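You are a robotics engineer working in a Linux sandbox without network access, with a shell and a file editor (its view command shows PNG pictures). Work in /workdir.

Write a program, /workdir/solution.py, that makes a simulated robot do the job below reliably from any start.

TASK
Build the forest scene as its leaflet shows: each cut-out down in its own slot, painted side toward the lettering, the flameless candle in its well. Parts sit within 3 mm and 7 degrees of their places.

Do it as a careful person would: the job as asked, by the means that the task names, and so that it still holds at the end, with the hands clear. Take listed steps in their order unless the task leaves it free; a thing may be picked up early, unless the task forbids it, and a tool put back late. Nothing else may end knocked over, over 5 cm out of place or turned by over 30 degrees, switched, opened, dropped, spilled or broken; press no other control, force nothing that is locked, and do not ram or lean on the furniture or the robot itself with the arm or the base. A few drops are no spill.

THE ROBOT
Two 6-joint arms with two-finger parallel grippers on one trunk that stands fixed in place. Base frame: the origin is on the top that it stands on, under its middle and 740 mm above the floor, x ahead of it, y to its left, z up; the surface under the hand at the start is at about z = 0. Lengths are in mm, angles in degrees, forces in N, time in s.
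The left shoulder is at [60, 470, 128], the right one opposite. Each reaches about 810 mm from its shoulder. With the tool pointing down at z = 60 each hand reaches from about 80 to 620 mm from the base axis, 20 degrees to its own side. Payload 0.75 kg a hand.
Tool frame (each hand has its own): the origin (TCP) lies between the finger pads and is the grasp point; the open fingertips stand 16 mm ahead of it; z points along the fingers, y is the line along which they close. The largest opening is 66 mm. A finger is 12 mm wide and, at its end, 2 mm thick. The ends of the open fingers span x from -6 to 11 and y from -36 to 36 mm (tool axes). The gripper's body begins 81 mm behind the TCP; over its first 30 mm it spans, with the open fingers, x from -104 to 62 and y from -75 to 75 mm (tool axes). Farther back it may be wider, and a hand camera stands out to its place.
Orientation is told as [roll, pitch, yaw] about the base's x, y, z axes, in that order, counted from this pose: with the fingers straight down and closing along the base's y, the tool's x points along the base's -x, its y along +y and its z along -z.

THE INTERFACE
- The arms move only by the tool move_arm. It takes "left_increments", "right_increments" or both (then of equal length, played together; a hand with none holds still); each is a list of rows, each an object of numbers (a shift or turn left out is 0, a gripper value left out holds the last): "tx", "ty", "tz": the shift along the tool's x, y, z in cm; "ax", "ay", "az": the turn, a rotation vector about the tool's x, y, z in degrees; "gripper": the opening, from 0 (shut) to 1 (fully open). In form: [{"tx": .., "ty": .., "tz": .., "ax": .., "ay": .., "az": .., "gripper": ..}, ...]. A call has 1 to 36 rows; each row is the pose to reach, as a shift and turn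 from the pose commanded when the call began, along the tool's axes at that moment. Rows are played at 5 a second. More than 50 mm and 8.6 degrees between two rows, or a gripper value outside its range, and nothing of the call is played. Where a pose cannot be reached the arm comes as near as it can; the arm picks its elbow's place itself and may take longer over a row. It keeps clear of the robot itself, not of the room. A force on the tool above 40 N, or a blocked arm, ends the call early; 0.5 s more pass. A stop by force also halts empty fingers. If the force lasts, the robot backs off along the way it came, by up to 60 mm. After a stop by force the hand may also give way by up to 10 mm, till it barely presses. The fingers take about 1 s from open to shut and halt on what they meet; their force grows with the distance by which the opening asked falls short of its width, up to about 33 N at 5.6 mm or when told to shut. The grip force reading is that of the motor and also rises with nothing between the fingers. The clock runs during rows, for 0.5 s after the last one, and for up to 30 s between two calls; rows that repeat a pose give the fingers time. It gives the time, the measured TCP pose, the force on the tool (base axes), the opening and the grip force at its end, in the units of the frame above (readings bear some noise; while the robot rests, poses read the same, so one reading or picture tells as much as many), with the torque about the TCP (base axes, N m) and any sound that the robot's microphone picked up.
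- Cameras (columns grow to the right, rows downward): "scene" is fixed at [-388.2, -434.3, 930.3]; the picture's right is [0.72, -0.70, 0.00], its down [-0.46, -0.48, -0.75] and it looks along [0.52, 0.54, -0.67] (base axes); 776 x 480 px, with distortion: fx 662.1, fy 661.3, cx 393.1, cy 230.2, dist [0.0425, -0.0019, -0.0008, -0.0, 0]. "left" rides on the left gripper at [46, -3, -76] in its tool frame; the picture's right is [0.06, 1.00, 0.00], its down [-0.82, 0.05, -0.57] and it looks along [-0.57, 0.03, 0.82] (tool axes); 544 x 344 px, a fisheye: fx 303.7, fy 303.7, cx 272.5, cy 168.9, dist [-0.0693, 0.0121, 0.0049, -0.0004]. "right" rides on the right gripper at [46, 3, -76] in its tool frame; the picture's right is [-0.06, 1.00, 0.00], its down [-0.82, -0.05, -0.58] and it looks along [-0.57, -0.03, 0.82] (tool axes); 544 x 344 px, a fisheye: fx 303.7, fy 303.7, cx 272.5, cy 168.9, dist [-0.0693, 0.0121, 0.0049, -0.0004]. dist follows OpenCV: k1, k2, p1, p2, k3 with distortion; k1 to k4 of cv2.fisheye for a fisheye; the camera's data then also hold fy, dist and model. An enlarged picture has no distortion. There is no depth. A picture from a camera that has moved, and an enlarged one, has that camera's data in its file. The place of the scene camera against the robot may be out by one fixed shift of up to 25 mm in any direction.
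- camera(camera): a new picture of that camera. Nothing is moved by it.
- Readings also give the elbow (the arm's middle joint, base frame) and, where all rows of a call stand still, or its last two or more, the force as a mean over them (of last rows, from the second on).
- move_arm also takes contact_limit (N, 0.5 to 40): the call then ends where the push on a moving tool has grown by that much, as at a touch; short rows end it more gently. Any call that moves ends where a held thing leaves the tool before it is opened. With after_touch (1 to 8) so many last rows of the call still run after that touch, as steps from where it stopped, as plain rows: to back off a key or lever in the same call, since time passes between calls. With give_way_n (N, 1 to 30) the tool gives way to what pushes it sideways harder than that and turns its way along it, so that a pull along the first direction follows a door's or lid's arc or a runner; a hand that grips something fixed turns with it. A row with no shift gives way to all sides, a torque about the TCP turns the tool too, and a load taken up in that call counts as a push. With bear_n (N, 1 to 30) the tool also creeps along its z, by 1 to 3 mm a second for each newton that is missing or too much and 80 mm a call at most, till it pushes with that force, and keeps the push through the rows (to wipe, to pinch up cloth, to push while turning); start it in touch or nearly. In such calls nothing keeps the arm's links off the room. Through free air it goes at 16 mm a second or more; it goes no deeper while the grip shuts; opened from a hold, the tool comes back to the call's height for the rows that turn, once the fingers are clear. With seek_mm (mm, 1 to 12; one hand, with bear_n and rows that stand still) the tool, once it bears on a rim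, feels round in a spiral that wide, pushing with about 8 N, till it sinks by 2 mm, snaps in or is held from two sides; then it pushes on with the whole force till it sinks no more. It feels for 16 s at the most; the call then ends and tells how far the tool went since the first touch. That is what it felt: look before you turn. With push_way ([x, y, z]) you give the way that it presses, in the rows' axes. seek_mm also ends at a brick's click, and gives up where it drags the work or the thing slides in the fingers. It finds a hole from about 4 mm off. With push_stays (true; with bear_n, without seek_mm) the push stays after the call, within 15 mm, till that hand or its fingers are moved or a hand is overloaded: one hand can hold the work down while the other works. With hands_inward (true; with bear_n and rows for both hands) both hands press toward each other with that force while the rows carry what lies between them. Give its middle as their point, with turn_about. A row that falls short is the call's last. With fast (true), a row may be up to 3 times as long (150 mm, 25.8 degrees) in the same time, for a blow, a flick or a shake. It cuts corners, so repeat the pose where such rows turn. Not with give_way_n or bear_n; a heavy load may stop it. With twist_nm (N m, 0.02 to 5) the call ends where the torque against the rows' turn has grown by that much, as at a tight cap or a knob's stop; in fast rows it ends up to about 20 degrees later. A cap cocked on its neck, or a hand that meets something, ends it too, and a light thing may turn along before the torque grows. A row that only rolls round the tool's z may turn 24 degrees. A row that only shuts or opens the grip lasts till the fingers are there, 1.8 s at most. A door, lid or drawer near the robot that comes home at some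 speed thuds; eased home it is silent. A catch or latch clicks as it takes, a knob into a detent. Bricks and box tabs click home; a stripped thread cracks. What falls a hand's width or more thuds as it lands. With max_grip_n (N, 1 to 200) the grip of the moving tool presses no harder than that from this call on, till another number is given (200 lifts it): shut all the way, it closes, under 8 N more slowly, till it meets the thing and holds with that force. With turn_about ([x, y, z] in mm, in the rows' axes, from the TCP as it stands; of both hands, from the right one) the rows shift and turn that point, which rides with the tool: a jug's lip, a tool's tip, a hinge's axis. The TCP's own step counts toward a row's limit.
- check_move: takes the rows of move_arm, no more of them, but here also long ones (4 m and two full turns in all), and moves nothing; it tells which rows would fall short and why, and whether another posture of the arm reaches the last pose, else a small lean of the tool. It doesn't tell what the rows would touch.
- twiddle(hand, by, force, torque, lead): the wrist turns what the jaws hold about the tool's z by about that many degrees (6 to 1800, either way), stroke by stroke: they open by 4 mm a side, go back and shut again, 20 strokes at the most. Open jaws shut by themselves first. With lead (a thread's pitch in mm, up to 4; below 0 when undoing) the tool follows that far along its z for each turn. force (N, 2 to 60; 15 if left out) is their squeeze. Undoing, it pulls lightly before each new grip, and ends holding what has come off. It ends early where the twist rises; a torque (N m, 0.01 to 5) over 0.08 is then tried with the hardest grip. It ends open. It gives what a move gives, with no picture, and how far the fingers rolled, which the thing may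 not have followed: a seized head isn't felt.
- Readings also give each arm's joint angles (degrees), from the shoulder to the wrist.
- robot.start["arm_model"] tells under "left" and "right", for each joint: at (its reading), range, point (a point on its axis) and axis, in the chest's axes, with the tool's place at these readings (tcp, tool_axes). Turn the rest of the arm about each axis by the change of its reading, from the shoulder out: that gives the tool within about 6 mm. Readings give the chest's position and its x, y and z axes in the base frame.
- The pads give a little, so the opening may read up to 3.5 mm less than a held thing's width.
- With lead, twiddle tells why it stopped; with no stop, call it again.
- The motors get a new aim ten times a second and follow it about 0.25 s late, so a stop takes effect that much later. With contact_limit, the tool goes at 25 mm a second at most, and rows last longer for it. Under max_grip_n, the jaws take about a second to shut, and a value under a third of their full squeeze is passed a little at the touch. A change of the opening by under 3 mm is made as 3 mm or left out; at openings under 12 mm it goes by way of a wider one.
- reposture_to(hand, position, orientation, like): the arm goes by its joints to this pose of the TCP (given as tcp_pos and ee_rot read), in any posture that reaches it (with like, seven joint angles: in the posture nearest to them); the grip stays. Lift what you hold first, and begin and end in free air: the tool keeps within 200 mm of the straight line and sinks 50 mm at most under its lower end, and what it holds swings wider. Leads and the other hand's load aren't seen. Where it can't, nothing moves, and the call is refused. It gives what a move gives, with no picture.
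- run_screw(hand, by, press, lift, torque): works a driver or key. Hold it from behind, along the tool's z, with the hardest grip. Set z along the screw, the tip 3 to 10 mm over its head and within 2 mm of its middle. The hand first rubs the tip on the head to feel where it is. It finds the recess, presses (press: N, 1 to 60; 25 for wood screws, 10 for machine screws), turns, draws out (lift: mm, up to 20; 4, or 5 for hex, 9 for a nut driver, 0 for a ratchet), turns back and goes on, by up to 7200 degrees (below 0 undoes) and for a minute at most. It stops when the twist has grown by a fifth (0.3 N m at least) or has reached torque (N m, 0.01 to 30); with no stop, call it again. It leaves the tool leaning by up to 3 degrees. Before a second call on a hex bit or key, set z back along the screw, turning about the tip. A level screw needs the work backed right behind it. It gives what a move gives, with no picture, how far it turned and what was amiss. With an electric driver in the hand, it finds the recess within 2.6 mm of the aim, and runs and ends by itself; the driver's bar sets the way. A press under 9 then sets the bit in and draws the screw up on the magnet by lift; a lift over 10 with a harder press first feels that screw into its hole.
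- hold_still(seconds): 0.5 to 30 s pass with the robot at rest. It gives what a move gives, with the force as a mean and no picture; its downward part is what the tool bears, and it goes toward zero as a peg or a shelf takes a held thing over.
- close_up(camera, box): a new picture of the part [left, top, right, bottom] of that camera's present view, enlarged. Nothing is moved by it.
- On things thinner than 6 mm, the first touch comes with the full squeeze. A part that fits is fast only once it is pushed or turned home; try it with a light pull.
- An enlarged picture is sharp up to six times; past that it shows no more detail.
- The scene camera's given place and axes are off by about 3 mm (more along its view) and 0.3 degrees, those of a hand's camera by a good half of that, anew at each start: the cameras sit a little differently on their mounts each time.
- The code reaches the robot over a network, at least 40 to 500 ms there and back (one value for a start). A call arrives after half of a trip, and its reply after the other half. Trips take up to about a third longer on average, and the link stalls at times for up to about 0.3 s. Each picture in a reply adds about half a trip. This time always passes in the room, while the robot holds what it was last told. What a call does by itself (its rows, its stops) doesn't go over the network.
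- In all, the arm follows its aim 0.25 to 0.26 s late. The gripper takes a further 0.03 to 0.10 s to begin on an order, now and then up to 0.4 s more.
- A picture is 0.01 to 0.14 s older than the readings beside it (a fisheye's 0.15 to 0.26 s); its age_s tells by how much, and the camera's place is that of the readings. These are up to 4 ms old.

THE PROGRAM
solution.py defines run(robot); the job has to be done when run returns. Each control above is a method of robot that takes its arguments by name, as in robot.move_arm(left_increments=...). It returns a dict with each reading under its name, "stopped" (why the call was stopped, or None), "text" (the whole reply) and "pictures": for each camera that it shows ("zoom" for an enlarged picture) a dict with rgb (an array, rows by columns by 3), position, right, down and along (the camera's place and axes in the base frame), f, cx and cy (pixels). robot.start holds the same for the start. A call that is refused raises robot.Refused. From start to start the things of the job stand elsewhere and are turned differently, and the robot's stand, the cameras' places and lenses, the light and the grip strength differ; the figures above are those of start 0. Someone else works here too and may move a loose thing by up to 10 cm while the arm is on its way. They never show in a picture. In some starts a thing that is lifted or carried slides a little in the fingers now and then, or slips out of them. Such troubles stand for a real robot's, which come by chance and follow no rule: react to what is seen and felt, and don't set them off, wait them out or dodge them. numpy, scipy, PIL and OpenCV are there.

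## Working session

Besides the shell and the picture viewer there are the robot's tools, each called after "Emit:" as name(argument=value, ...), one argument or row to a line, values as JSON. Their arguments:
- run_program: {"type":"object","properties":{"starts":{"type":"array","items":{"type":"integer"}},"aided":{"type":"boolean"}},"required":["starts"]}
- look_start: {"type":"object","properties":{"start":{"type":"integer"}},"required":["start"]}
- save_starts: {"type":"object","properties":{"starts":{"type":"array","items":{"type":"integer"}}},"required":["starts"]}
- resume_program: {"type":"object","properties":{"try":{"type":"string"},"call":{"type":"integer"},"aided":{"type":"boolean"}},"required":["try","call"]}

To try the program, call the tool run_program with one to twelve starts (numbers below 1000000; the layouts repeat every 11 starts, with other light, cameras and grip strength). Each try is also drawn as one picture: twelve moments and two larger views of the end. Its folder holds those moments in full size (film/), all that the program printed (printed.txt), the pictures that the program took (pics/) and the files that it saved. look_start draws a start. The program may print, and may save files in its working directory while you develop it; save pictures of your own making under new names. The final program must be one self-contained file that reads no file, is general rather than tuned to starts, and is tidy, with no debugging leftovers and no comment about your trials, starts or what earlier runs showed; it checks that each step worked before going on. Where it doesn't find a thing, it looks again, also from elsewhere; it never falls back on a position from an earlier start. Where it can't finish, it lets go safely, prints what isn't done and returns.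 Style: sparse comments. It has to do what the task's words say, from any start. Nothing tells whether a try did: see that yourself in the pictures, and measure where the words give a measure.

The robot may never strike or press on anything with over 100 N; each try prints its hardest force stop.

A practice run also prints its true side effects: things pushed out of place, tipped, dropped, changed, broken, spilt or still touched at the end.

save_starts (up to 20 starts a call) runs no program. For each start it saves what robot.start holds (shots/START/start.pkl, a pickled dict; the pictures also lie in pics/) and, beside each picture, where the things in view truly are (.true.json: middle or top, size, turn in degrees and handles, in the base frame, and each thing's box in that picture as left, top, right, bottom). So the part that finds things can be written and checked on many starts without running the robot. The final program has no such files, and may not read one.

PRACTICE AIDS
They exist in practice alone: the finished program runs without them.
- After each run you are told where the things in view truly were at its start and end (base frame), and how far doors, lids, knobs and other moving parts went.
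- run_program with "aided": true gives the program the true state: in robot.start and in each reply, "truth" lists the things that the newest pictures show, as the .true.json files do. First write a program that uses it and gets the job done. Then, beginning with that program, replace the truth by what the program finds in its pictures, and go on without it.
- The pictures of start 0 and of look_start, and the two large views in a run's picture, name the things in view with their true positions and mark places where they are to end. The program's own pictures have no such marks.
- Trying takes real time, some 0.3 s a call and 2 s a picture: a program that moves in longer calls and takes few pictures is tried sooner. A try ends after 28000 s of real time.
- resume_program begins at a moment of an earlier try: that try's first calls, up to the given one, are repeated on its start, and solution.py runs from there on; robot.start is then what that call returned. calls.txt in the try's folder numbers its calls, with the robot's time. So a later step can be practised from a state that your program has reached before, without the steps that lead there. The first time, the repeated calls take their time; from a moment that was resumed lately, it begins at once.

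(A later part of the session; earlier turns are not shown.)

```bash
cd /workdir && wc -l src/*.py && cat dev/build.sh && cat src/a_geometry.py
```

```text
  274 src/a_geometry.py
  298 src/b_vision.py
  199 src/c_arm.py
   94 src/d_room.py
  584 src/e_job.py
  118 src/z_debug.py
 1567 total
#!/bin/bash
cd /workdir
if [ "$1" = final ]; then cat src/[a-y]_*.py | grep -v '^ *self\.note(' > solution.py; else cat src/*.py > solution.py; fi
python3 -c "import ast;ast.parse(open('solution.py').read())"
"""Builds the forest scene: six cut-outs into their slots and the candle into its well.

Units are mm and degrees. Poses are 4x4 matrices in the robot's base frame.
"""
import cv2
import numpy as np
from scipy.optimize import least_squares
from scipy.spatial.transform import Rotation

inv, norm = np.linalg.inv, np.linalg.norm


class Trouble(Exception):
    """A step did not work."""


# ---------------------------------------------------------------- poses

def pose(R, p=(0, 0, 0)):
    T = np.eye(4)
    T[:3, :3], T[:3, 3] = R, p
    return T


def shift(x, y, z):
    return pose(np.eye(3), (x, y, z))


def turn(axis, degrees):
    c, s = np.cos(np.radians(degrees)), np.sin(np.radians(degrees))
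    i, j = {"x": (1, 2), "y": (2, 0), "z": (0, 1)}[axis]
    T = np.eye(4)
    T[i, i], T[i, j], T[j, i], T[j, j] = c, -s, s, c
    return T


def twist(v):
    return pose(Rotation.from_rotvec(v[3:], degrees=True).as_matrix(), v[:3])


def untwist(T):
    return np.r_[T[:3, 3], Rotation.from_matrix(T[:3, :3]).as_rotvec(degrees=True)]


def apply(T, P):
    return np.asarray(P, float) @ T[:3, :3].T + T[:3, 3]


def unit(v):
    return v / (norm(v, axis=-1, keepdims=True) + 1e-12)


def yaw_of(T):
    return np.degrees(np.arctan2(T[1, 0], T[0, 0]))


def tilt_of(T):
    return np.degrees(np.arccos(np.clip(T[2, 2], -1, 1)))


def level(T, z):
    return shift(T[0, 3], T[1, 3], z) @ turn("z", yaw_of(T))


def between(A, B, t):
    return A @ twist(untwist(inv(A) @ B) * t)


# ---------------------------------------------------------------- shapes

class Prism:
    """A polygon drawn out from low to high along one axis."""

    def __init__(self, outline, axis, low, high):
        self.outline = np.array(outline, float)
        self.axis, self.low, self.high = axis, low, high
        self.plane = [k for k in range(3) if k != axis]
        self.box = np.array([self.lift(self.outline.min(0), low), self.lift(self.outline.max(0), high)])
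        self.origin = self.outline.min(0) - 20
        w, h = ((self.outline.max(0) + 20 - self.origin) * 4).astype(int)
        mask = np.zeros((h + 1, w + 1), np.uint8)
        cv2.fillPoly(mask, [np.round((self.outline - self.origin) * 4).astype(np.int32)], 1)
        self.field = (cv2.distanceTransform(1 - mask, cv2.DIST_L2, 5) - cv2.distanceTransform(mask, cv2.DIST_L2, 5)) / 4

    def lift(self, flat, height):
        return np.insert(np.asarray(flat, float), self.axis, height, axis=-1)

    def flat_distance(self, flat):
        u = (flat - self.origin) * 4
        c = np.clip(u, 0, np.array(self.field.shape[::-1]) - 1)
        k = np.round(c).astype(int)
        return self.field[k[..., 1], k[..., 0]] + norm(u - c, axis=-1) / 4

    def distance(self, P):
        a = self.flat_distance(P[..., self.plane])
        b = np.maximum(self.low - P[..., self.axis], P[..., self.axis] - self.high)
        return np.hypot(np.maximum(a, 0), np.maximum(b, 0)) + np.minimum(np.maximum(a, b), 0)

    def hides(self, eye, P, margin):
        ray = eye - P + 1e-9
        a, b = (self.box[0] - margin - P) / ray, (self.box[1] + margin - P) / ray
        near, far = np.minimum(a, b).max(1).clip(0, 1), np.maximum(a, b).min(1).clip(0, 1)
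        hit = far > near
        t = near[hit, None] + (far - near)[hit, None] * np.linspace(0.01, 0.99, 32)
        hit[hit] = (self.distance(P[hit, None] + ray[hit, None] * t[..., None]) < margin).any(1)
        return hit

    def points(self, step):
        """Points all over its surface."""
        rim = np.vstack([spaced(a, b, step) for a, b in sides(self.outline)] + [self.outline])
        lo, hi = self.outline.min(0), self.outline.max(0)
        grid = np.mgrid[lo[0]:hi[0]:2 * step, lo[1]:hi[1]:2 * step].reshape(2, -1).T
        grid = grid[self.flat_distance(grid) < 0]
        heights = np.linspace(self.low, self.high, int((self.high - self.low) / (2 * step)) + 2)
        return np.vstack([self.lift(rim, h) for h in heights] + [self.lift(grid, h) for h in (self.low, self.high)])


def sides(outline):
    outline = np.asarray(outline, float)
    return list(zip(outline, np.roll(outline, -1, 0)))


def spaced(a, b, step):
    n = max(1, round(norm(b - a) / step))
    return a + (b - a) * ((np.arange(n) + 0.5) / n)[:, None]


def rectangle(x, y, half_x, half_y):
    return [(x - half_x, y - half_y), (x + half_x, y - half_y), (x + half_x, y + half_y), (x - half_x, y + half_y)]


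def circle(x, y, radius, corners=24, phase=0.0):
    a = (np.arange(corners) + phase) * 2 * np.pi / corners
    return np.c_[x + radius * np.cos(a), y + radius * np.sin(a)]


class Edges:
    """Points on a thing's edges, with the normals of the faces that meet there and the side that is darker."""

    def __init__(self, rows=()):
        self.rows = list(rows)

    def add(self, a, b, faces, step=2.0, weight=1.0, dark=(0, 0, 0)):
        a, b = np.asarray(a, float), np.asarray(b, float)
        points = spaced(a, b, step)
        for p in points:
            self.rows.append(np.r_[p, unit(b - a), faces[0], faces[1], dark, weight * norm(b - a) / len(points)])
        return self

    def table(self, T=np.eye(4)):
        table = np.array(self.rows)
        table[:, 3:15] = (table[:, 3:15].reshape(-1, 4, 3) @ T[:3, :3].T).reshape(-1, 12)
        table[:, :3] = apply(T, table[:, :3])
        return table


class Model:
    """A rigid thing: its edges, and the solids (prism, pose) that it is made of."""

    def __init__(self, edges, solids):
        self.edges, self.solids = edges, solids

    def points(self, step):
        return np.vstack([apply(T, prism.points(step)) for prism, T in self.solids])

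    def at(self, T):
        return [(prism, T @ S) for prism, S in self.solids]

    def plus(self, other, T):
        return Model(np.vstack([self.edges, Edges(other.edges).table(T)]), self.solids + other.at(T))


def outward(a, b):
    return unit(np.array([b[1] - a[1], a[0] - b[0]]))


def plate(outline):
    """A cut-out: x to the right as seen from the painted side, y into it, z up from the foot of its tab."""
    prism, edges = Prism(outline, 1, -THICK / 2, THICK / 2), Edges()
    rim = sides(outline)
    for (a, b), (_, c) in zip(rim, rim[1:] + rim[:1]):
        n, m = prism.lift(outward(a, b), 0), prism.lift(outward(b, c), 0)
        for y, weight in ((-THICK / 2 - 0.15, 0.4), (THICK / 2, 1)):  # the paint blurs the front edge
            edges.add(prism.lift(a, y), prism.lift(b, y), (n, (0, np.sign(y), 0)), weight=weight)
        if n @ m < 0.95:
            edges.add(prism.lift(b, -2.2), prism.lift(b, 2.2), (n, m), step=1.1, weight=2)
    return Model(edges.table(), [(prism, np.eye(4))])


def board(half_x, half_y, height, holes, hole_weight=1.0):
    """A block with chamfered holes; its frame lies in the middle of its top."""
    outline, up, edges = rectangle(0, 0, half_x, half_y), np.array([0, 0, 1.0]), Edges()
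    for a, b in sides(outline):
        edges.add(np.r_[a, 0], np.r_[b, 0], (up, up), step=2.5)
    for hole in holes:
        for a, b in sides(hole):
            n = np.r_[outward(a, b), 0]
            slope = unit(up - n)
            edges.add(np.r_[a, -CHAMFER], np.r_[b, -CHAMFER], (slope, slope), weight=hole_weight, dark=-n)
            edges.add(np.r_[a, 0] + CHAMFER * n, np.r_[b, 0] + CHAMFER * n, (up, up), 4, 0.3 * hole_weight)
    return Model(edges.table(), [(Prism(outline, 2, -height, -CHAMFER - 0.3), np.eye(4))])


# ---------------------------------------------------------------- the kit

THICK, TAB_DEPTH, CHAMFER = 6.0, 12.0, 1.0
BASE_TOP, RACK_TOP, RACK_FLOOR = 30.0, 16.0, 6.0
CANDLE_RADIUS, CANDLE_TOP = 19.0, 26.0
FIR_HALF = [(15, 0), (15, 18), (4, 18), (4, 24), (25, 22), (10, 41), (20, 39), (8, 57.5), (15, 56), (5.5, 74),
            (10.5, 73), (4, 91), (6, 89.5)]
OUTLINES = {
    "mountain": [(-60, 0), (60, 0), (60, 14), (72, 14), (72, 86), (58, 110), (48, 102), (26, 142), (6, 114), (-4, 120),
                 (-16, 108), (-38, 130), (-56, 102), (-72, 90), (-72, 14), (-60, 14)],
    "forest": [(-45, 0), (45, 0), (45, 14), (54, 14), (54, 44), (46.3, 44), (43.2, 50), (47, 48), (39, 74), (31, 48),
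               (34.8, 50), (31.9, 44), (29.4, 44), (23.2, 60.9), (27, 59), (19, 96), (11, 59), (14.8, 60.9), (8.6, 44),
               (7.6, 44), (3.1, 53.9), (7, 51.9), (-1, 82), (-9, 51.9), (-5.1, 53.9), (-9.7, 44), (-16.7, 64.6),
               (-13, 62.7), (-21, 104), (-29, 62.7), (-25.2, 64.6), (-31.6, 46), (-35.7, 56.5), (-32, 54.6), (-40, 88),
               (-48, 54.6), (-44.3, 56.5), (-49.5, 44), (-54, 44), (-54, 14), (-45, 14)],
    "fir": FIR_HALF + [(0, 106)] + [(-x, z) for x, z in FIR_HALF[::-1]],
    "cabin": [(-30, 0), (30, 0), (30, 18), (27, 18), (27, 44.3), (33, 44), (20, 58), (20, 71), (12, 71), (12, 66.5),
              (0, 78), (-33, 44), (-27, 44.3), (-27, 18), (-30, 18)],
    "moose": [(-27, 0), (27, 0), (27, 18), (10, 18), (11, 36), (16, 43), (19, 38), (21, 44), (29, 41), (32, 45),
              (24, 54), (28, 58), (31, 67), (26, 63), (24, 69), (20, 63), (16, 69), (14, 63), (9, 66), (11, 58),
              (14.5, 55), (4, 57), (-6, 53), (-21, 53), (-26, 47), (-24, 28), (-25, 18), (-27, 18)],
    "bear": [(-23, 0), (23, 0), (23, 14), (24, 14), (24, 26), (26, 35), (22, 44), (10, 48), (-3, 46), (-9, 48),
             (-16, 44), (-18, 47.5), (-21, 47.5), (-22, 42), (-30, 35), (-28, 31), (-17, 30), (-15, 24), (-16, 18),
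             (-23, 18)],
}
ORDER = ["mountain", "candle", "forest", "fir", "cabin", "moose", "bear"]
PLACES = {"mountain": (0, 54), "candle": (58, 18), "forest": (-32, 18), "fir": (-62, -18), "cabin": (52, -18),
          "moose": (-35, -54), "bear": (45, -54)}
RACKS = [{"mountain": (0, 85), "cabin": (-15, 0), "bear": (30, -85)},
         {"forest": (0, 85), "fir": (-30, 0), "moose": (20, -85)}]
HALF_TAB = {name: max(x for x, z in outline if z == 0) for name, outline in OUTLINES.items()}
MIDDLE = {"candle": 23, **{name: max(z for x, z in outline) / 2 for name, outline in OUTLINES.items()}}


def slot(name, x, y, play=0.6):
    return rectangle(x, y, HALF_TAB[name] + play, THICK / 2 + 0.35)


def candle():
    """Its frame lies in the middle of its foot."""
    outline, edges = circle(0, 0, CANDLE_RADIUS - 0.1), Edges()
    for a, b in sides(outline):
        n = np.r_[outward(a, b), 0]
        edges.add(np.r_[a, CANDLE_TOP - 0.4], np.r_[b, CANDLE_TOP - 0.4], ((0, 0, 1), n), dark=n)
        edges.add(np.r_[a, 0], np.r_[b, 0], ((0, 0, -1), n), weight=0.4)
    flame = Prism(circle(0, 0, 4.5, 8), 2, CANDLE_TOP, CANDLE_TOP + 20)
    return Model(edges.table(), [(Prism(outline, 2, 0, CANDLE_TOP), np.eye(4)), (flame, np.eye(4))])


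PARTS = {"candle": candle(), **{name: plate(outline) for name, outline in OUTLINES.items()}}
BASE = board(95, 70, BASE_TOP, [slot(name, *PLACES[name]) for name in OUTLINES]
             + [circle(*PLACES["candle"], 20.1, 16, 0.5)])
RACK_BOARDS = [board(72, 105, RACK_TOP, [slot(name, *xy, 2) for name, xy in rack.items()], 0.5) for rack in RACKS]


class Board:
    """The base or a rack: where it stands, its seats, and the parts on it with their poses."""

    def __init__(self, name, model, top, places, depth, full=False):
        self.name, self.model, self.top, self.depth, self.T = name, model, top, depth, None
        self.seats = {part: shift(*xy, -depth) for part, xy in places.items()}
        self.holds = dict(self.seats) if full else {}

    def filled(self):
        model = self.model
        for part, T in self.holds.items():
            model = model.plus(PARTS[part], T)
        return model

    def standing(self, T, without=None):
        return [solid for part, S in self.holds.items() if part != without for solid in PARTS[part].at(T @ S)]
```

```bash
cd /workdir && cat src/b_vision.py
```

```text
# ---------------------------------------------------------------- pictures

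class View:
    """A picture and its camera. Pixels in the mask show the robot's own fingers."""

    def __init__(self, picture, correction=np.eye(4)):
        self.data, self.rgb = picture, np.asarray(picture["rgb"])
        axes = Rotation.from_matrix(np.c_[picture["right"], picture["down"], picture["along"]]).as_matrix()
        self.T = correction @ pose(axes, picture["position"])
        self.size = np.array(self.rgb.shape[1::-1])
        self.mask = np.zeros(self.rgb.shape[:2], np.uint8)
        self.blurs = {}

    @property
    def eye(self):
        return self.T[:3, 3]

    def project(self, P):
        c = self.data
        x, y, z = np.moveaxis((np.asarray(P, float) - self.eye) @ self.T[:3, :3], -1, 0)
        if c.get("model") == "fisheye":
            r = np.hypot(x, y) + 1e-9
            t, k = np.arctan2(r, z), c["dist"]
            s = t * (1 + k[0] * t ** 2 + k[1] * t ** 4 + k[2] * t ** 6 + k[3] * t ** 8) / r
            u, v = x * s, y * s
        else:
            z = np.maximum(z, 1.0)
            u, v = x / z, y / z
            if "dist" in c:
                k, r2 = c["dist"], np.minimum(u * u + v * v, 1.5)
                s = 1 + k[0] * r2 + k[1] * r2 ** 2 + k[4] * r2 ** 3
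                u, v = (u * s + 2 * k[2] * u * v + k[3] * (r2 + 2 * u * u),
                        v * s + 2 * k[3] * u * v + k[2] * (r2 + 2 * v * v))
        return np.stack([c["cx"] - 0.5 + c["f"] * u, c["cy"] - 0.5 + c.get("fy", c["f"]) * v], -1)

    def shows(self, u, border=3):
        k = np.clip(np.round(u), 0, self.size - 1).astype(int)
        return ((u >= border) & (u < self.size - border)).all(-1) & (self.mask[k[..., 1], k[..., 0]] == 0)

    def sample(self, u, blur=0.7):
        if blur not in self.blurs:
            self.blurs[blur] = cv2.GaussianBlur(self.rgb.astype(np.float32), (0, 0), blur)
        return cv2.remap(self.blurs[blur], np.ascontiguousarray(u, np.float32), None, cv2.INTER_LINEAR,
                         borderMode=cv2.BORDER_REPLICATE)

    def box(self, P, radius):
        """The square of the picture that holds a ball around a point."""
        half = min(radius * self.data["f"] / norm(P - self.eye), self.size[1] / 2 - 1)
        u = self.project(P).clip(half, self.size - half)
        return [*(u - half), *(u + half)]

    def cover(self, P):
        cv2.fillConvexPoly(self.mask, cv2.convexHull(self.project(P).clip(-4000, 4000).astype(np.int32)), 1)

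    def flatten(self, T, half_x, half_y, step):
        """The plane z = 0 of T as seen from above, and where it is in view."""
        x, y = np.meshgrid(np.arange(-half_x, half_x + step / 2, step), np.arange(-half_y, half_y + step / 2, step))
        u = self.project(apply(T, np.stack([x, y, 0 * x], -1)))
        pixels = step * self.data["f"] / norm(T[:3, 3] - self.eye)
        return self.sample(u, 0.7 if pixels < 3 else 1.5), self.shows(u)


def hidden(solids, eye, P, margin):
    out = np.zeros(len(P), bool)
    for prism, T in solids:
        back = inv(T)
        out |= prism.hides(apply(back, eye), apply(back, P), margin)
    return out


def seen_edges(view, model, T, blockers, margin=0.8):
    """The model's edge points in view: their rows, pixels, normals in the picture, and pixels per mm."""
    e = model.edges
    P = apply(T, e[:, :3])
    u = view.project(P)
    ray = unit(apply(inv(T), view.eye) - e[:, :3])
    ok = view.shows(u) & (np.maximum((ray * e[:, 6:9]).sum(1), (ray * e[:, 9:12]).sum(1)) > 0.02)
    ok &= np.abs((ray * e[:, 3:6]).sum(1)) < 0.97
    ok[ok] = ~hidden(model.at(T), view.eye, P[ok], -0.35)
    ok[ok] = ~hidden(blockers, view.eye, P[ok], margin)
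    e, P, u = e[ok], P[ok], u[ok]
    slope = np.stack([view.project(P + 0.1 * T[:3, k]) - u for k in range(3)], -1) * 10
    along = unit(np.einsum("nij,nj->ni", slope, e[:, 3:6]))
    normal = np.c_[-along[:, 1], along[:, 0]]
    return e, u, normal, np.einsum("ni,nij->nj", normal, slope)


def find_edges(view, model, T, blockers, spread):
    """Looks across each edge point for the nearest steps in colour: how far off they are and how clear."""
    e, u, normal, push = seen_edges(view, model, T, blockers)
    if not len(e):
        return None
    scale = norm(push, axis=1)
    sigma = np.hypot(spread, 0.45 / scale)
    step = np.maximum(0.5, sigma * scale / 5)
    offsets = np.arange(-17, 18) * step[:, None]
    line = u[:, None] + normal[:, None] * offsets[..., None]
    blur = 0.7 if np.median(step) < 1.2 else 1.5 if np.median(step) < 2.5 else 3.0
    aside = (np.c_[normal[:, 1], -normal[:, 0]] * np.clip(0.4 * scale, 1, 3)[:, None])[:, None]
    colour = sum(view.sample(line + k * aside, blur) for k in (-1, 0, 1)) / 3
    change = (colour[:, 2:] - colour[:, :-2]) * (max(blur, 1.1) / step)[:, None, None]
    size = norm(change, axis=2)
    a, b, c = size[:, :-2], size[:, 1:-1], size[:, 2:]
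    place = offsets[:, 2:-2] + step[:, None] * np.clip(0.5 * (a - c) / (a - 2 * b + c - 1e-6), -1, 1)
    contrast = b / (5 + 0.075 * colour[:, 2:-2].mean(2))
    clear = contrast ** 3 / (1 + contrast ** 3) * (1 + 0.25 * np.log1p(contrast)) * ((b >= a) & (b > c))
    clear *= view.shows(line[:, 2:-2], 2)
    darker = np.sign((push * e[:, 12:15]).sum(1))
    clear[darker[:, None] * change[:, 1:-1].sum(2) > 0] = 0
    best = np.argsort(-clear * np.exp(-0.2 * (place / (sigma * scale)[:, None]) ** 2), 1)[:, :4]
    place, clear = np.take_along_axis(place, best, 1) / scale[:, None], np.take_along_axis(clear, best, 1)
    push = push / scale[:, None]
    return np.c_[push, np.radians(np.cross(e[:, :3], push))], place, clear, sigma, e[:, 15]


class Fit:
    """A model's pose from its edges. share is the part of the visible edges that was found, length is theirs."""

    def __init__(self, model, T, views, blockers=(), loose=(5, 3), spreads=(3, 1.5, 0.7, 0.3, 0.15), start=None):
        loose = np.asarray(loose, float)
        prior = loose if loose.ndim == 2 else np.diag(np.repeat(loose, 6 // len(loose)) ** -2.0)
        self.T, self.info, self.share, self.length = T if start is None else start, prior, 0.0, 0.0
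        for spread in spreads:
            found = [f for f in (find_edges(view, model, self.T, blockers, spread) for view in views) if f]
            if not found:
                return
            J, place, clear, sigma, length = (np.concatenate(part) for part in zip(*found))
            off, v = untwist(inv(T) @ self.T), np.zeros(6)
            for _ in range(8):
                like = clear * np.exp(-0.5 * ((place - (J @ v)[:, None]) / sigma[:, None]) ** 2)
                total = like.sum(1)
                w = total / (total + 0.2) * length / 8 / sigma ** 2
                self.info = J.T @ (J * w[:, None]) + prior
                v = np.linalg.solve(self.info, J.T @ (w * (like * place).sum(1) / (total + 1e-9)) - prior @ off)
            self.T = self.T @ twist(v)
        near = np.abs(place - (J @ v)[:, None]) < 1.5 * sigma[:, None] + 0.15
        self.length = length.sum()
        self.share = (np.minimum((clear * near).max(1) / 0.6, 1) * length).sum() / self.length
        self.cov = inv(self.info)

    def merit(self):
        """The share, marked down where little is in view."""
        return self.share * self.length / (self.length + 60)


def edge_field(view, around, span, step):
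    """The way that edges run in the plane of a pose, and the way in which it gets brighter across them."""
    image, ok = view.flatten(around, *span, step)
    image = np.log(image + 20)
    gx, gy = (cv2.Sobel(image, -1, *d, scale=1 / 8) for d in ((1, 0), (0, 1)))
    ok = cv2.erode(ok.astype(np.uint8), np.ones((3, 3)))
    gain = ok / ((gx * gx + gy * gy).sum(2) + 0.06 ** 2)
    size = np.sqrt(3 * gain)
    field = np.dstack([(gx * gx - gy * gy).sum(2) * gain, 2 * (gx * gy).sum(2) * gain,
                       gx.mean(2) * size, gy.mean(2) * size]).astype(np.float32)
    return cv2.GaussianBlur(field, (0, 0), 0.8) - cv2.GaussianBlur(field, (0, 0), 4)


def search(view, edges, around, reach, poses, step=2.0, count=1):
    """The best matches of the edges at z = 0, put in these poses and shifted in the plane of another."""
    e = edges[(np.abs(edges[:, 2]) <= CHAMFER + 0.1) & (np.abs(edges[:, 5]) < 0.1)]
    eye, poses = apply(inv(around), view.eye), np.array(poses)
    P = np.stack([e[:, :3], e[:, :3] + e[:, 3:6]])[:, None] @ poses[:, :3, :3].transpose(0, 2, 1) + poses[:, None, :3, 3]
    points, ahead = (eye + (P - eye) * eye[2] / (eye[2] - P[..., 2:]))[..., :2]
    half = int(np.abs(points).max() / step) + 4
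    span = [(int(r / step) + half) * step for r in np.broadcast_to(reach, 2)]
    field, hits = edge_field(view, around, span, step), []
    for T, k, along in zip(poses, np.round(points / step).astype(int) + half, ahead - points):
        (x, y), weight = unit(along).T, e[:, 15:] * norm(along, axis=1)[:, None]
        pattern = np.zeros((2 * half + 1, 2 * half + 1, 4), np.float32)
        np.add.at(pattern, (k[:, 1], k[:, 0]), np.c_[y * y - x * x, -2 * x * y, -e[:, 12:15] @ T[:2, :3].T] * weight)
        score = cv2.matchTemplate(field, pattern, cv2.TM_CCORR) / np.sqrt(weight.sum())
        for _ in range(min(count, 6)):
            _, value, _, (i, j) = cv2.minMaxLoc(score)
            hits.append((value, shift((i + half) * step - span[0], (j + half) * step - span[1], 0) @ T))
            cv2.circle(score, (i, j), int(20 / step), -1, -1)
    best = []
    for _, T in sorted(hits, key=lambda hit: -hit[0]):
        if all(norm((T - B)[:3, 3]) > 15 or norm((T - B)[:3, :3]) > 0.3 for B in best):
            best.append(T)
        if len(best) == count:
            break
    return [around @ T for T in best]


def turns(*span):
    return [turn("z", angle) for angle in range(*span)]


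BOARD_JOLTS = [(0, 0, 0, 3, 0, 0), (0, 3.5, 0, 0, 0, 0), (0, 2, 0, -3, 0, 0)]


def polish(model, T, views, blockers, loose, jolts, spreads=(1.5, 1, 0.7, 0.4)):
    """The best fit from several starts, since one edge of a thin plate is easily taken for the other."""
    starts = [T] + [T @ twist(np.multiply(sign, jolt)) for jolt in jolts for sign in (-1, 1)]
    return max((Fit(model, T, views, blockers, loose, spreads, start) for start in starts), key=Fit.merit)


def spot_board(view, board, around, reach, blockers=()):
    model = board.filled()
    hits = search(view, board.model.edges, level(around, board.top), reach, turns(0, 360, 4), 2.5, 6)
    fit = max((Fit(model, T, [view], blockers, (20, 3), (5, 3, 1.5, 0.8)) for T in hits), key=Fit.merit)
    return polish(model, fit.T, [view], blockers, (20, 3), BOARD_JOLTS)


def spot_plate(view, name, T, reach):
    """A cut-out near a pose, shifted and turned in its own plane."""
    side = np.sign(apply(inv(T), view.eye)[1])
    face = shift(0, side * THICK / 2, MIDDLE[name]) @ turn("x", -side * 90)
    hits = search(view, Edges(PARTS[name].edges).table(inv(face)), T @ face, reach, turns(-18, 19, 3), 1.5, 4)
    fit = max((Fit(PARTS[name], hit @ inv(face), [view], (), (15, 3), (3, 1.5, 0.8)) for hit in hits), key=Fit.merit)
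    return Fit(PARTS[name], fit.T, [view], (), (15, 3), (1.5, 0.7, 0.4))


def resting(name):
    """Poses of a cut-out's face, lying, leaning or standing, with its lowest corner at z = 0."""
    corners = np.c_[np.array(OUTLINES[name]) - (0, MIDDLE[name]), np.zeros(len(OUTLINES[name]))]
    poses = [way @ turn("x", 90) for way in turns(0, 360, 8)]
    for slope, step in ((0, 360), (22, 60), (45, 36), (67, 30)):
        poses += [way @ turn("x", slope) @ spin @ side for way in turns(0, 360, step) for spin in turns(0, 360, 8)
                  for side in (np.eye(4), turn("y", 180))]
    return [shift(0, 0, -apply(T, corners)[:, 2].min()) @ T for T in poses]


def facing(view, T):
    """How squarely a cut-out shows its bare side; below 0 it shows the painted one."""
    return unit(apply(inv(T), view.eye))[1]


def paint(view, name, T):
    """How much the colour of a cut-out's face differs from that of its tab, which is always bare."""
    prism = PARTS[name].solids[0][0]
    P = prism.points(1.5)
    P = P[(P[:, 1] == np.sign(facing(view, T)) * THICK / 2) & (prism.flat_distance(P[:, [0, 2]]) < -2)]
    colour = np.log(view.sample(view.project(apply(T, P))[None])[0] + 15)
    return norm(np.median(colour[P[:, 2] > 20], 0) - np.median(colour[P[:, 2] < 11], 0))


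def spot_fallen(view, name, around, reach, blockers):
    """A cut-out near a place, any way round, or None."""
    face, around = shift(0, 0, MIDDLE[name]) @ turn("x", 90), shift(*around[:2, 3], RACK_TOP)
    outline = Edges(PARTS[name].edges[PARTS[name].edges[:, 1] > 2.5]).table(inv(face) @ shift(0, -THICK / 2, 0))
    poses = [T for T in resting(name) if abs(facing(view, around @ T @ inv(face))) > 0.35]
    fits = [Fit(PARTS[name], hit @ inv(face), [view], blockers, (30, 20), (5, 4, 3, 1.5, 0.8))
            for hit in search(view, outline, around, reach, poses, 2.3, 30)]
    fits = [fit for fit in fits if abs(facing(view, fit.T)) > 0.3
            and (paint(view, name, fit.T) > 0.35) == (facing(view, fit.T) < 0)]
    fits = [Fit(PARTS[name], fit.T, [view], blockers, (30, 20), (3, 1.5, 0.8, 0.5))
            for fit in sorted(fits, key=Fit.merit)[-6:]]
    return max((fit for fit in fits if fit.merit() > 0.6), key=Fit.merit, default=None)


def spot_finger(view, side, T):
    """The tool near a pose, shifted and turned in the plane of its pads."""
    flank, loose = shift(0, side * 5.5, 0) @ turn("x", -side * 90), (10, 0.02, 10, 0.02, 10, 0.02)
    edges = Edges(FLANKS[side].edges).table(inv(flank))
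    edges[:, [2, 5]] = 0
    edges[:, 3:6] = unit(edges[:, 3:6])
    hits = [hit @ inv(flank) for hit in search(view, edges, T @ flank, 50, turns(-30, 31, 3), 1.5, 6)]
    fit = max((Fit(FLANKS[side], hit, [view], (), loose, (3, 1.5, 0.7)) for hit in hits + [T]), key=Fit.merit)
    return polish(FLANKS[side], fit.T, [view], (), loose, [(0, 0, 4, 0, 0, 0), (0, 0, 9, 0, 0, 0)], (3, 1.5, 0.7, 0.4))


def spot_seated(view, name, seat, blockers):
    """A part in its seat, or caught on the rim of it."""
    half = HALF_TAB.get(name, CANDLE_RADIUS)
    starts = [seat, seat @ shift(0, 0, TAB_DEPTH)]
    for side, rise in ((-1, 5), (1, 5), (-1, 12), (1, 12)):
        tilt = np.degrees(np.arctan(rise / 2 / half))
        starts.append(seat @ shift(side * (half + 1.5), 0, TAB_DEPTH) @ turn("y", -side * tilt) @ shift(-side * half, 0, 0))
    loose = (3, 3, 3, 4, 4, 0.1) if name == "candle" else (3, 0.4, 3, 1.5, 4, 0.4)
    fits = [Fit(PARTS[name], T, [view], blockers, loose, (2, 1, 0.6, 0.4)) for T in starts]
    return max(fits, key=lambda fit: fit.merit() + 0.05 * (fit is fits[0]))


def has_flame(view, T):
    top = view.sample(view.project(apply(T, np.c_[circle(0, 0, 14), np.full(24, CANDLE_TOP)]))[None])[0]
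    flame = view.sample(view.project(apply(T, [(0, 0, CANDLE_TOP + z) for z in (6, 9, 12)]))[None])[0]
    top, flame = np.median(top, 0) + 1, np.median(flame, 0) + 1
    return top.min() > 0.65 * top.max() and flame[2] / flame[0] < 0.75 * top[2] / top[0]


def spot_candle(view, around, reach):
    """The white disc with a flame on it that best fits the candle, or None."""
    reach = np.broadcast_to(reach, 2)
    image, ok = view.flatten(shift(0, 0, CANDLE_TOP) @ around, *reach, 2.0)
    white = cv2.GaussianBlur(np.log(image.min(2) + 15), (0, 0), 1.5)
    inner, outer = (np.sort([np.roll(white, np.round(p).astype(int), (0, 1)) for p in circle(0, 0, radius / 2, 12)], 0)
                    for radius in (12, 27))
    score, fits = (inner[3] - outer[-4]) * ok, []
    for _ in range(30):
        i, j = cv2.minMaxLoc(score)[3]
        cv2.circle(score, (i, j), 12, -9, -1)
        fits.append(Fit(PARTS["candle"], around @ shift(2 * i - reach[0], 2 * j - reach[1], 0), [view], (),
                        (10, 10, 3, 0.5, 0.5, 0.1), (3, 1.5, 0.7)))
    return max((fit for fit in fits if fit.merit() > 0.45 and has_flame(view, fit.T)), key=Fit.merit, default=None)
```

```bash
cd /workdir && cat src/c_arm.py src/d_room.py
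```

```text
# ---------------------------------------------------------------- the arms

LINKS = [shift(0, 0, 0), shift(60, 0, 300), shift(0, 0, 300), shift(0, 0, 0), shift(0, 0, 0), shift(0, 0, 200)]
LIMITS = np.array([[-170, -100, 14, -120, 12, -168], [170, 64, 168, 120, 121, 168]])
DOWN = np.diag([-1.0, 1, -1, 1])


def finger_outline(corners, signs):
    edges = Edges()
    for sign in signs:
        P = np.multiply(corners, (1, sign, 1))
        for a, b in zip(P, P[1:]):
            edges.add(a, b, ((0, 1, 0), (0, -1, 0)), step=1.5, dark=np.cross((0, 1, 0), b - a))
    return Model(edges.table(), [])


# the open fingers as their own camera sees them, and either finger on a cut-out as it is seen from outside
JAWS = finger_outline([(-9.8, 33, -33), (-1.5, 33, 16.3), (8.8, 33, 16.2), (24.3, 33, -33)], (-1, 1))
FLANKS = {sign: finger_outline([(-19, 27, -30), (-1.35, 5.5, 16.35), (8.65, 5.5, 16.35), (17.8, 27, -30)], [sign])
          for sign in (-1, 1)}


class Chain:
    """An arm's kinematics; sign is -1 for the left arm and 1 for the right."""

    def __init__(self, sign):
        self.signs = np.array([sign, 1, 1, sign, 1, sign])
        self.shoulder = np.array([60.0, -470 * sign, 128])

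    def frames(self, q):
        T, out = shift(*self.shoulder), []
        for axis, angle, link in zip("zyyzyz", q * self.signs, LINKS):
            T = T @ turn(axis, angle)
            out.append(T)
            T = T @ link
        return out + [T]

    def tool(self, q):
        return self.frames(q)[-1]

    def jacobian(self, q):
        """The tool's twist in its own axes for a degree of each joint."""
        *joints, tool = self.frames(q)
        joints = inv(tool) @ np.array(joints)
        axes = joints[range(6), :3, [2, 1, 1, 2, 1, 2]] * self.signs[:, None]
        return np.c_[np.radians(np.cross(joints[:, :3, 3], axes)), axes].T

    def joints(self, T):
        """The elbow-up posture for a pose of the tool; far poses give a stretched arm."""
        x, y, z = apply(T, (0, 0, -200)) - self.shoulder
        upper, bend, far = np.hypot(60, 300), np.arctan2(60, 300), norm((x, y, z))
        elbow = np.arccos(np.clip((far ** 2 - upper ** 2 - 300 ** 2) / (600 * upper), -1, 1))
        lift = np.arctan2(np.hypot(x, y), z) - np.arctan2(300 * np.sin(elbow), upper + 300 * np.cos(elbow))
        q = np.degrees([np.arctan2(y, x), lift - bend, elbow + bend])
        W = inv(turn("z", q[0]) @ turn("y", q[1] + q[2])) @ T
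        wrist = np.degrees([np.arctan2(W[1, 2], W[0, 2]), np.arccos(np.clip(W[2, 2], -1, 1)),
                            np.arctan2(W[2, 1], -W[2, 0])])
        return np.r_[q, wrist] * self.signs

    def azimuth(self, P):
        return np.degrees(np.arctan2(P[1] - self.shoulder[1], P[0] - self.shoulder[0]))

    def bend(self, T):
        """The elbow's angle for a pose, or 0 where it is out of reach. A stretched arm feels forces that are not there."""
        q = self.joints(T)
        return q[2] * ((q > LIMITS[0]) & (q < LIMITS[1])).all()


class Arm(Chain):
    """Plays postures as rows and allows for the joints' sag, friction and zero errors."""

    def __init__(self, robot, side):
        super().__init__(-1 if side == "left" else 1)
        self.robot, self.side = robot, side
        sign = self.signs[0]
        self.mount = shift(46.65, 3.43 * sign, -76.9) @ turn("z", 90 + 3.46 * sign) @ turn("x", -35.12)
        self.askew, self.whole = np.eye(4), None
        self.offset, self.trim, self.way = np.zeros(6), np.zeros((2, 6)), np.ones(6)
        self.take(robot.start)
        self.aim, self.goal = self.read, self.read

    def take(self, reply):
        angles = Rotation.from_euler("xyz", reply[self.side + "_ee_rot"], degrees=True)
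        self.read = self.joints(pose(angles.as_matrix(), reply[self.side + "_tcp_pos"]) @ DOWN)
        self.width = reply[self.side + "_width"]

    @property
    def q(self):
        return self.read + self.offset

    @property
    def T(self):
        return self.tool(self.q)

    def lag(self, q, way):
        """How far the joints come to rest from their aims after moving that way."""
        arm = norm(self.tool(q)[:2, 3] - self.shoulder[:2])
        sag = np.array([0, 0.0028 * arm - 0.05, 0.3, 0, 0.1, 0])
        friction = np.array([0.13, 0.55 + 0.0011 * arm, 0.4, 0.13, 0.25, 0.1])
        return sag - way * friction + np.where(way > 0, *self.trim)

    def reposture(self, T):
        """Goes by the joints, and thereby makes the commanded pose known."""
        aim = self.joints(T) - self.offset
        T = self.tool(aim)
        angles = Rotation.from_matrix((T @ DOWN)[:3, :3]).as_euler("xyz", degrees=True)
        self.take(self.robot.reposture_to(hand=self.side, position=T[:3, 3].tolist(), orientation=angles.tolist(),
                                          like=np.insert(aim, 2, 0).tolist()))
        self.aim, self.goal = aim, self.q

    def play(self, aims, opening=None):
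        """False where the robot stopped on the way."""
        poses, last = [], self.aim
        for aim in aims:
            step = untwist(inv(self.tool(last)) @ self.tool(aim))
            n = int(max(norm(step[:3]) / 40, norm(step[3:]) / 7.5)) + 1
            poses += [last + (aim - last) * k / n for k in range(1, n + 1)]
            last = aim
        while poses:
            back, rows = inv(self.tool(self.aim)), []
            while poses and len(rows) < 36:
                v = untwist(back @ self.tool(poses[0]))
                if norm(v[3:]) > 165:
                    break
                self.aim = poses.pop(0)
                rows.append(dict(zip(("tx", "ty", "tz", "ax", "ay", "az"), np.r_[v[:3] / 10, v[3:]].tolist())))
                if opening is not None:
                    rows[-1]["gripper"] = opening / 66
            reply = self.robot.move_arm(**{self.side + "_increments": rows})
            self.take(reply)
            if reply["stopped"] or "out of reach" in reply["text"]:
                self.aim, self.goal = self.read, self.q
                return False
        return True

    def follow(self, path, opening=None, rest=2, free=True):
        """Follows postures. Moves in free air teach it the lag."""
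        aims = []
        for q in path:
            self.way = np.where(np.abs(q - self.goal) > 0.02, np.sign(q - self.goal), self.way)
            aims.append(q - self.offset - self.lag(q, self.way))
            self.goal = q
        went = self.play(aims + aims[-1:] * rest, opening)
        if went and free:
            self.trim[(self.way < 0).astype(int), range(6)] += 0.35 * np.clip(self.q - self.goal, -0.6, 0.6)
        return went

    def line(self, T, step=12.0):
        start = self.tool(self.goal)
        v = untwist(inv(start) @ T)
        n = int(max(norm(v[:3]), 4 * norm(v[3:])) / step) + 1
        return [self.joints(between(start, T, t)) for t in np.arange(1, n + 1) / n]

    def go(self, T, opening=None, step=12.0, rest=2, free=True):
        return self.follow(self.line(T, step), opening, rest, free)

    def nudge(self, error, frame, weights):
        """Takes up a small error of a frame that rides on the tool, with as little joint motion as will do."""
        J, C = self.jacobian(self.q).T, inv(frame)
        J = np.c_[(J[:, :3] + np.cross(np.radians(J[:, 3:]), frame[:3, 3])) @ C[:3, :3].T, J[:, 3:] @ C[:3, :3].T].T
        A = J * np.asarray(weights)[:, None]
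        change = np.linalg.solve(A.T @ A + np.diag([1, 4, 3, 1, 1, 0.2]), A.T @ (error * weights))
        return np.where(np.abs(change) > 0.03, change, 0)

    def settle(self, T, frame=np.eye(4), within=(0.7, 0.7, 1.5, 1, 1, 1), tries=4):
        """Corrects until the readings put that frame of the tool within these errors of T."""
        for _ in range(tries):
            error = untwist(inv(self.T @ frame) @ T)
            if (np.abs(error) < within).all():
                return
            self.goal = self.q
            self.follow([self.q + self.nudge(error, frame, 1 / np.array(within))], rest=1)

    def grip(self, opening):
        self.play([self.aim] * 4, opening)

    def look(self, box=None):
        """A picture from the hand's camera, or a part of it enlarged."""
        reply = self.robot.close_up(camera=self.side, box=[float(v) for v in box]) if box else self.robot.camera(camera=self.side)
        view = View(reply["pictures"]["zoom" if box else self.side], self.T @ inv(self.tool(self.read) @ self.askew))
        view.tool = view.T @ inv(self.mount) @ self.askew
        for side in (-1, 1):
            P = finger(self.width - 1, side)
            view.cover(apply(view.tool, np.vstack([P[P[:, 2] > -46], [(20, side * 90, -50), (-60, side * 90, -50),
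                                                                     (-60, side * (self.width / 2), -50)]])))
        self.whole = self.whole if box else view
        return view

    def align(self):
        """Finds how the camera really sits, from its picture of the open fingers."""
        self.grip(66)
        view = self.look()
        view.mask[:] = 0
        fit = Fit(JAWS, view.tool, [view], (), (3, 0.2), (2, 1, 0.5, 0.3, 0.2))
        if fit.share > 0.7:
            self.askew = self.askew @ inv(view.tool) @ fit.T
        return fit.share > 0.7


# ---------------------------------------------------------------- keeping clear

# a finger's cross-sections: z, from x, to x, thickness
FINGER = np.array([(16, -2, 9.5, 2.5), (0, -7, 12, 10), (-20, -15, 17, 21), (-44, -26, 27, 27.5), (-74, -26, 29, 27.5)])
PAD = np.array([3.5, 0, 8])
BODY = np.vstack([Prism(rectangle((x0 + x1) / 2, 0, (x1 - x0) / 2, y), 2, z0, z1).points(step)
                  for x0, x1, y, z0, z1, step in [(-37, 34, 77, -100, -76, 5), (34, 63, 11, -93, -72, 2.5),
                                                  (-113, -38, 22, -139, -97, 6), (-35, 35, 35, -235, -135, 12)]])
SAFE_HEIGHT, MIDFIELD = 185, (260, 230)
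# the arms' feet, the camera pole and the row of leaflets
FIXTURES = [(Prism(circle(0, 0, 105, 12), 2, -20, 25), shift(60, y, 0)) for y in (-470, 470)]
FIXTURES += [(Prism(circle(0, 0, 70, 12), 2, 0, 170), shift(60, y, 0)) for y in (-470, 470)]
FIXTURES += [(Prism(circle(0, 0, 45, 12), 2, 0, 95), np.eye(4)),
             (Prism(circle(0, 0, 26, 12), 2, 0, 700), shift(0, 0, 70) @ turn("y", -18)),
             (Prism([(430, -20), (550, 275), (620, 275), (620, -20)], 1, -900, 900), np.eye(4))]


def finger(opening, side):
    points = []
    for z in (16, 12, 8, 4, 0, -5, -10, -15, -20, -26, -32, -38, -44, -54, -64):
        x0, x1, thick = (np.interp(-z, -FINGER[:, 0], FINGER[:, k]) for k in (1, 2, 3))
        points += [(x, side * (opening / 2 + y), z) for x in np.linspace(x0, x1, int((x1 - x0) / 6) + 2)
                   for y in (0, thick / 2, thick)]
    return np.array(points)


def gripper(opening):
    return np.vstack([finger(opening, -1), finger(opening, 1), BODY])


def clearances(poses, points, solids, most=40.0):
    """For each pose, how far its points stay from the table and the solids."""
    poses = np.asarray(poses)
    P = points @ poses[:, :3, :3].transpose(0, 2, 1) + poses[:, None, :3, 3]
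    gap = np.minimum(P[..., 2], most)
    low, high = P.min(1), P.max(1)
    for prism, T in solids:
        corners = apply(T, np.stack(np.meshgrid(*prism.box.T), -1).reshape(-1, 3))
        a, b = corners.min(0) - most, corners.max(0) + most
        for k in np.flatnonzero(((high > a) & (low < b)).all(1)):
            near = ((P[k] > a) & (P[k] < b)).all(1)
            gap[k, near] = np.minimum(gap[k, near], prism.distance(apply(inv(T), P[k, near])))
    return gap.min(1)


def raised(arm, q, height):
    """The posture with the tool at that height at least, drawn in toward the shoulder where it has to be."""
    T = arm.tool(q)
    T[2, 3] = max(T[2, 3], height)
    inward = unit(np.r_[arm.shoulder[:2] - T[:2, 3], 0])
    for pull in range(0, 200, 4):
        if arm.joints(shift(*pull * inward) @ T)[2] > min(q[2] - 1, 42):
            break
    return np.clip(arm.joints(shift(*pull * inward) @ T), *LIMITS)


def swing(arm, a, b, step=30.0):
    """Postures from a to b, with a soft start and stop."""
    v = [untwist(inv(arm.tool(a + (b - a) * t)) @ arm.tool(a + (b - a) * (t + 0.25))) for t in np.arange(4) / 4]
    n = int(1.3 * 4 * max(max(norm(u[:3]), 5 * norm(u[3:])) for u in v) / step) + 1
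    t = np.arange(1, n + 1) / n
    return list(a + (b - a) * (t - 0.05 * np.sin(2 * np.pi * t))[:, None]) if np.abs(b - a).max() > 0.2 else []


def climb(arm, q, height):
    """Postures from q straight up to that height."""
    z = arm.tool(q)[2, 3]
    if height < z + 1:
        return [q]
    return [q] + [raised(arm, q, h) for h in np.linspace(z, height, int((height - z) / 18) + 2)[1:]]


def route(arm, a, b, points, solids):
    """Postures that take the tool's points from a to b: up, over everything and down."""
    safe = SAFE_HEIGHT - min((points @ arm.tool(q)[2, :3]).min() for q in (a, b))
    best, best_gap = None, 6
    for height in safe + np.array([0, 35, -35, 70, -70, -105]):
        rising, sinking = climb(arm, a, height), climb(arm, b, height)
        drawn_in = [T for leg in (rising, sinking) for T in map(arm.tool, leg) if norm((T - arm.tool(leg[0]))[:2, 3]) > 3]
        most = clearances(drawn_in, points, solids).min() + 8 if drawn_in else np.inf
        mean = (rising[-1] + sinking[-1]) / 2
        inner = np.r_[arm.joints(shift(*MIDFIELD, height) @ pose(arm.tool(mean)[:3, :3]))[:3], mean[3:]]
        for stops in ([rising[-1], sinking[-1]], [rising[-1], inner, sinking[-1]]):
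            across = rising[-1:] + [q for p, r in zip(stops, stops[1:]) for q in swing(arm, p, r)]
            gap = min(most, clearances([arm.tool(q) for q in across], points, solids).min())
            if gap > best_gap + 1:
                best, best_gap = rising[1:-1] + across + sinking[::-1], gap
            if gap >= 20:
                return best
    if best is None:
        raise Trouble("there is no free way for the hand")
    return best
```

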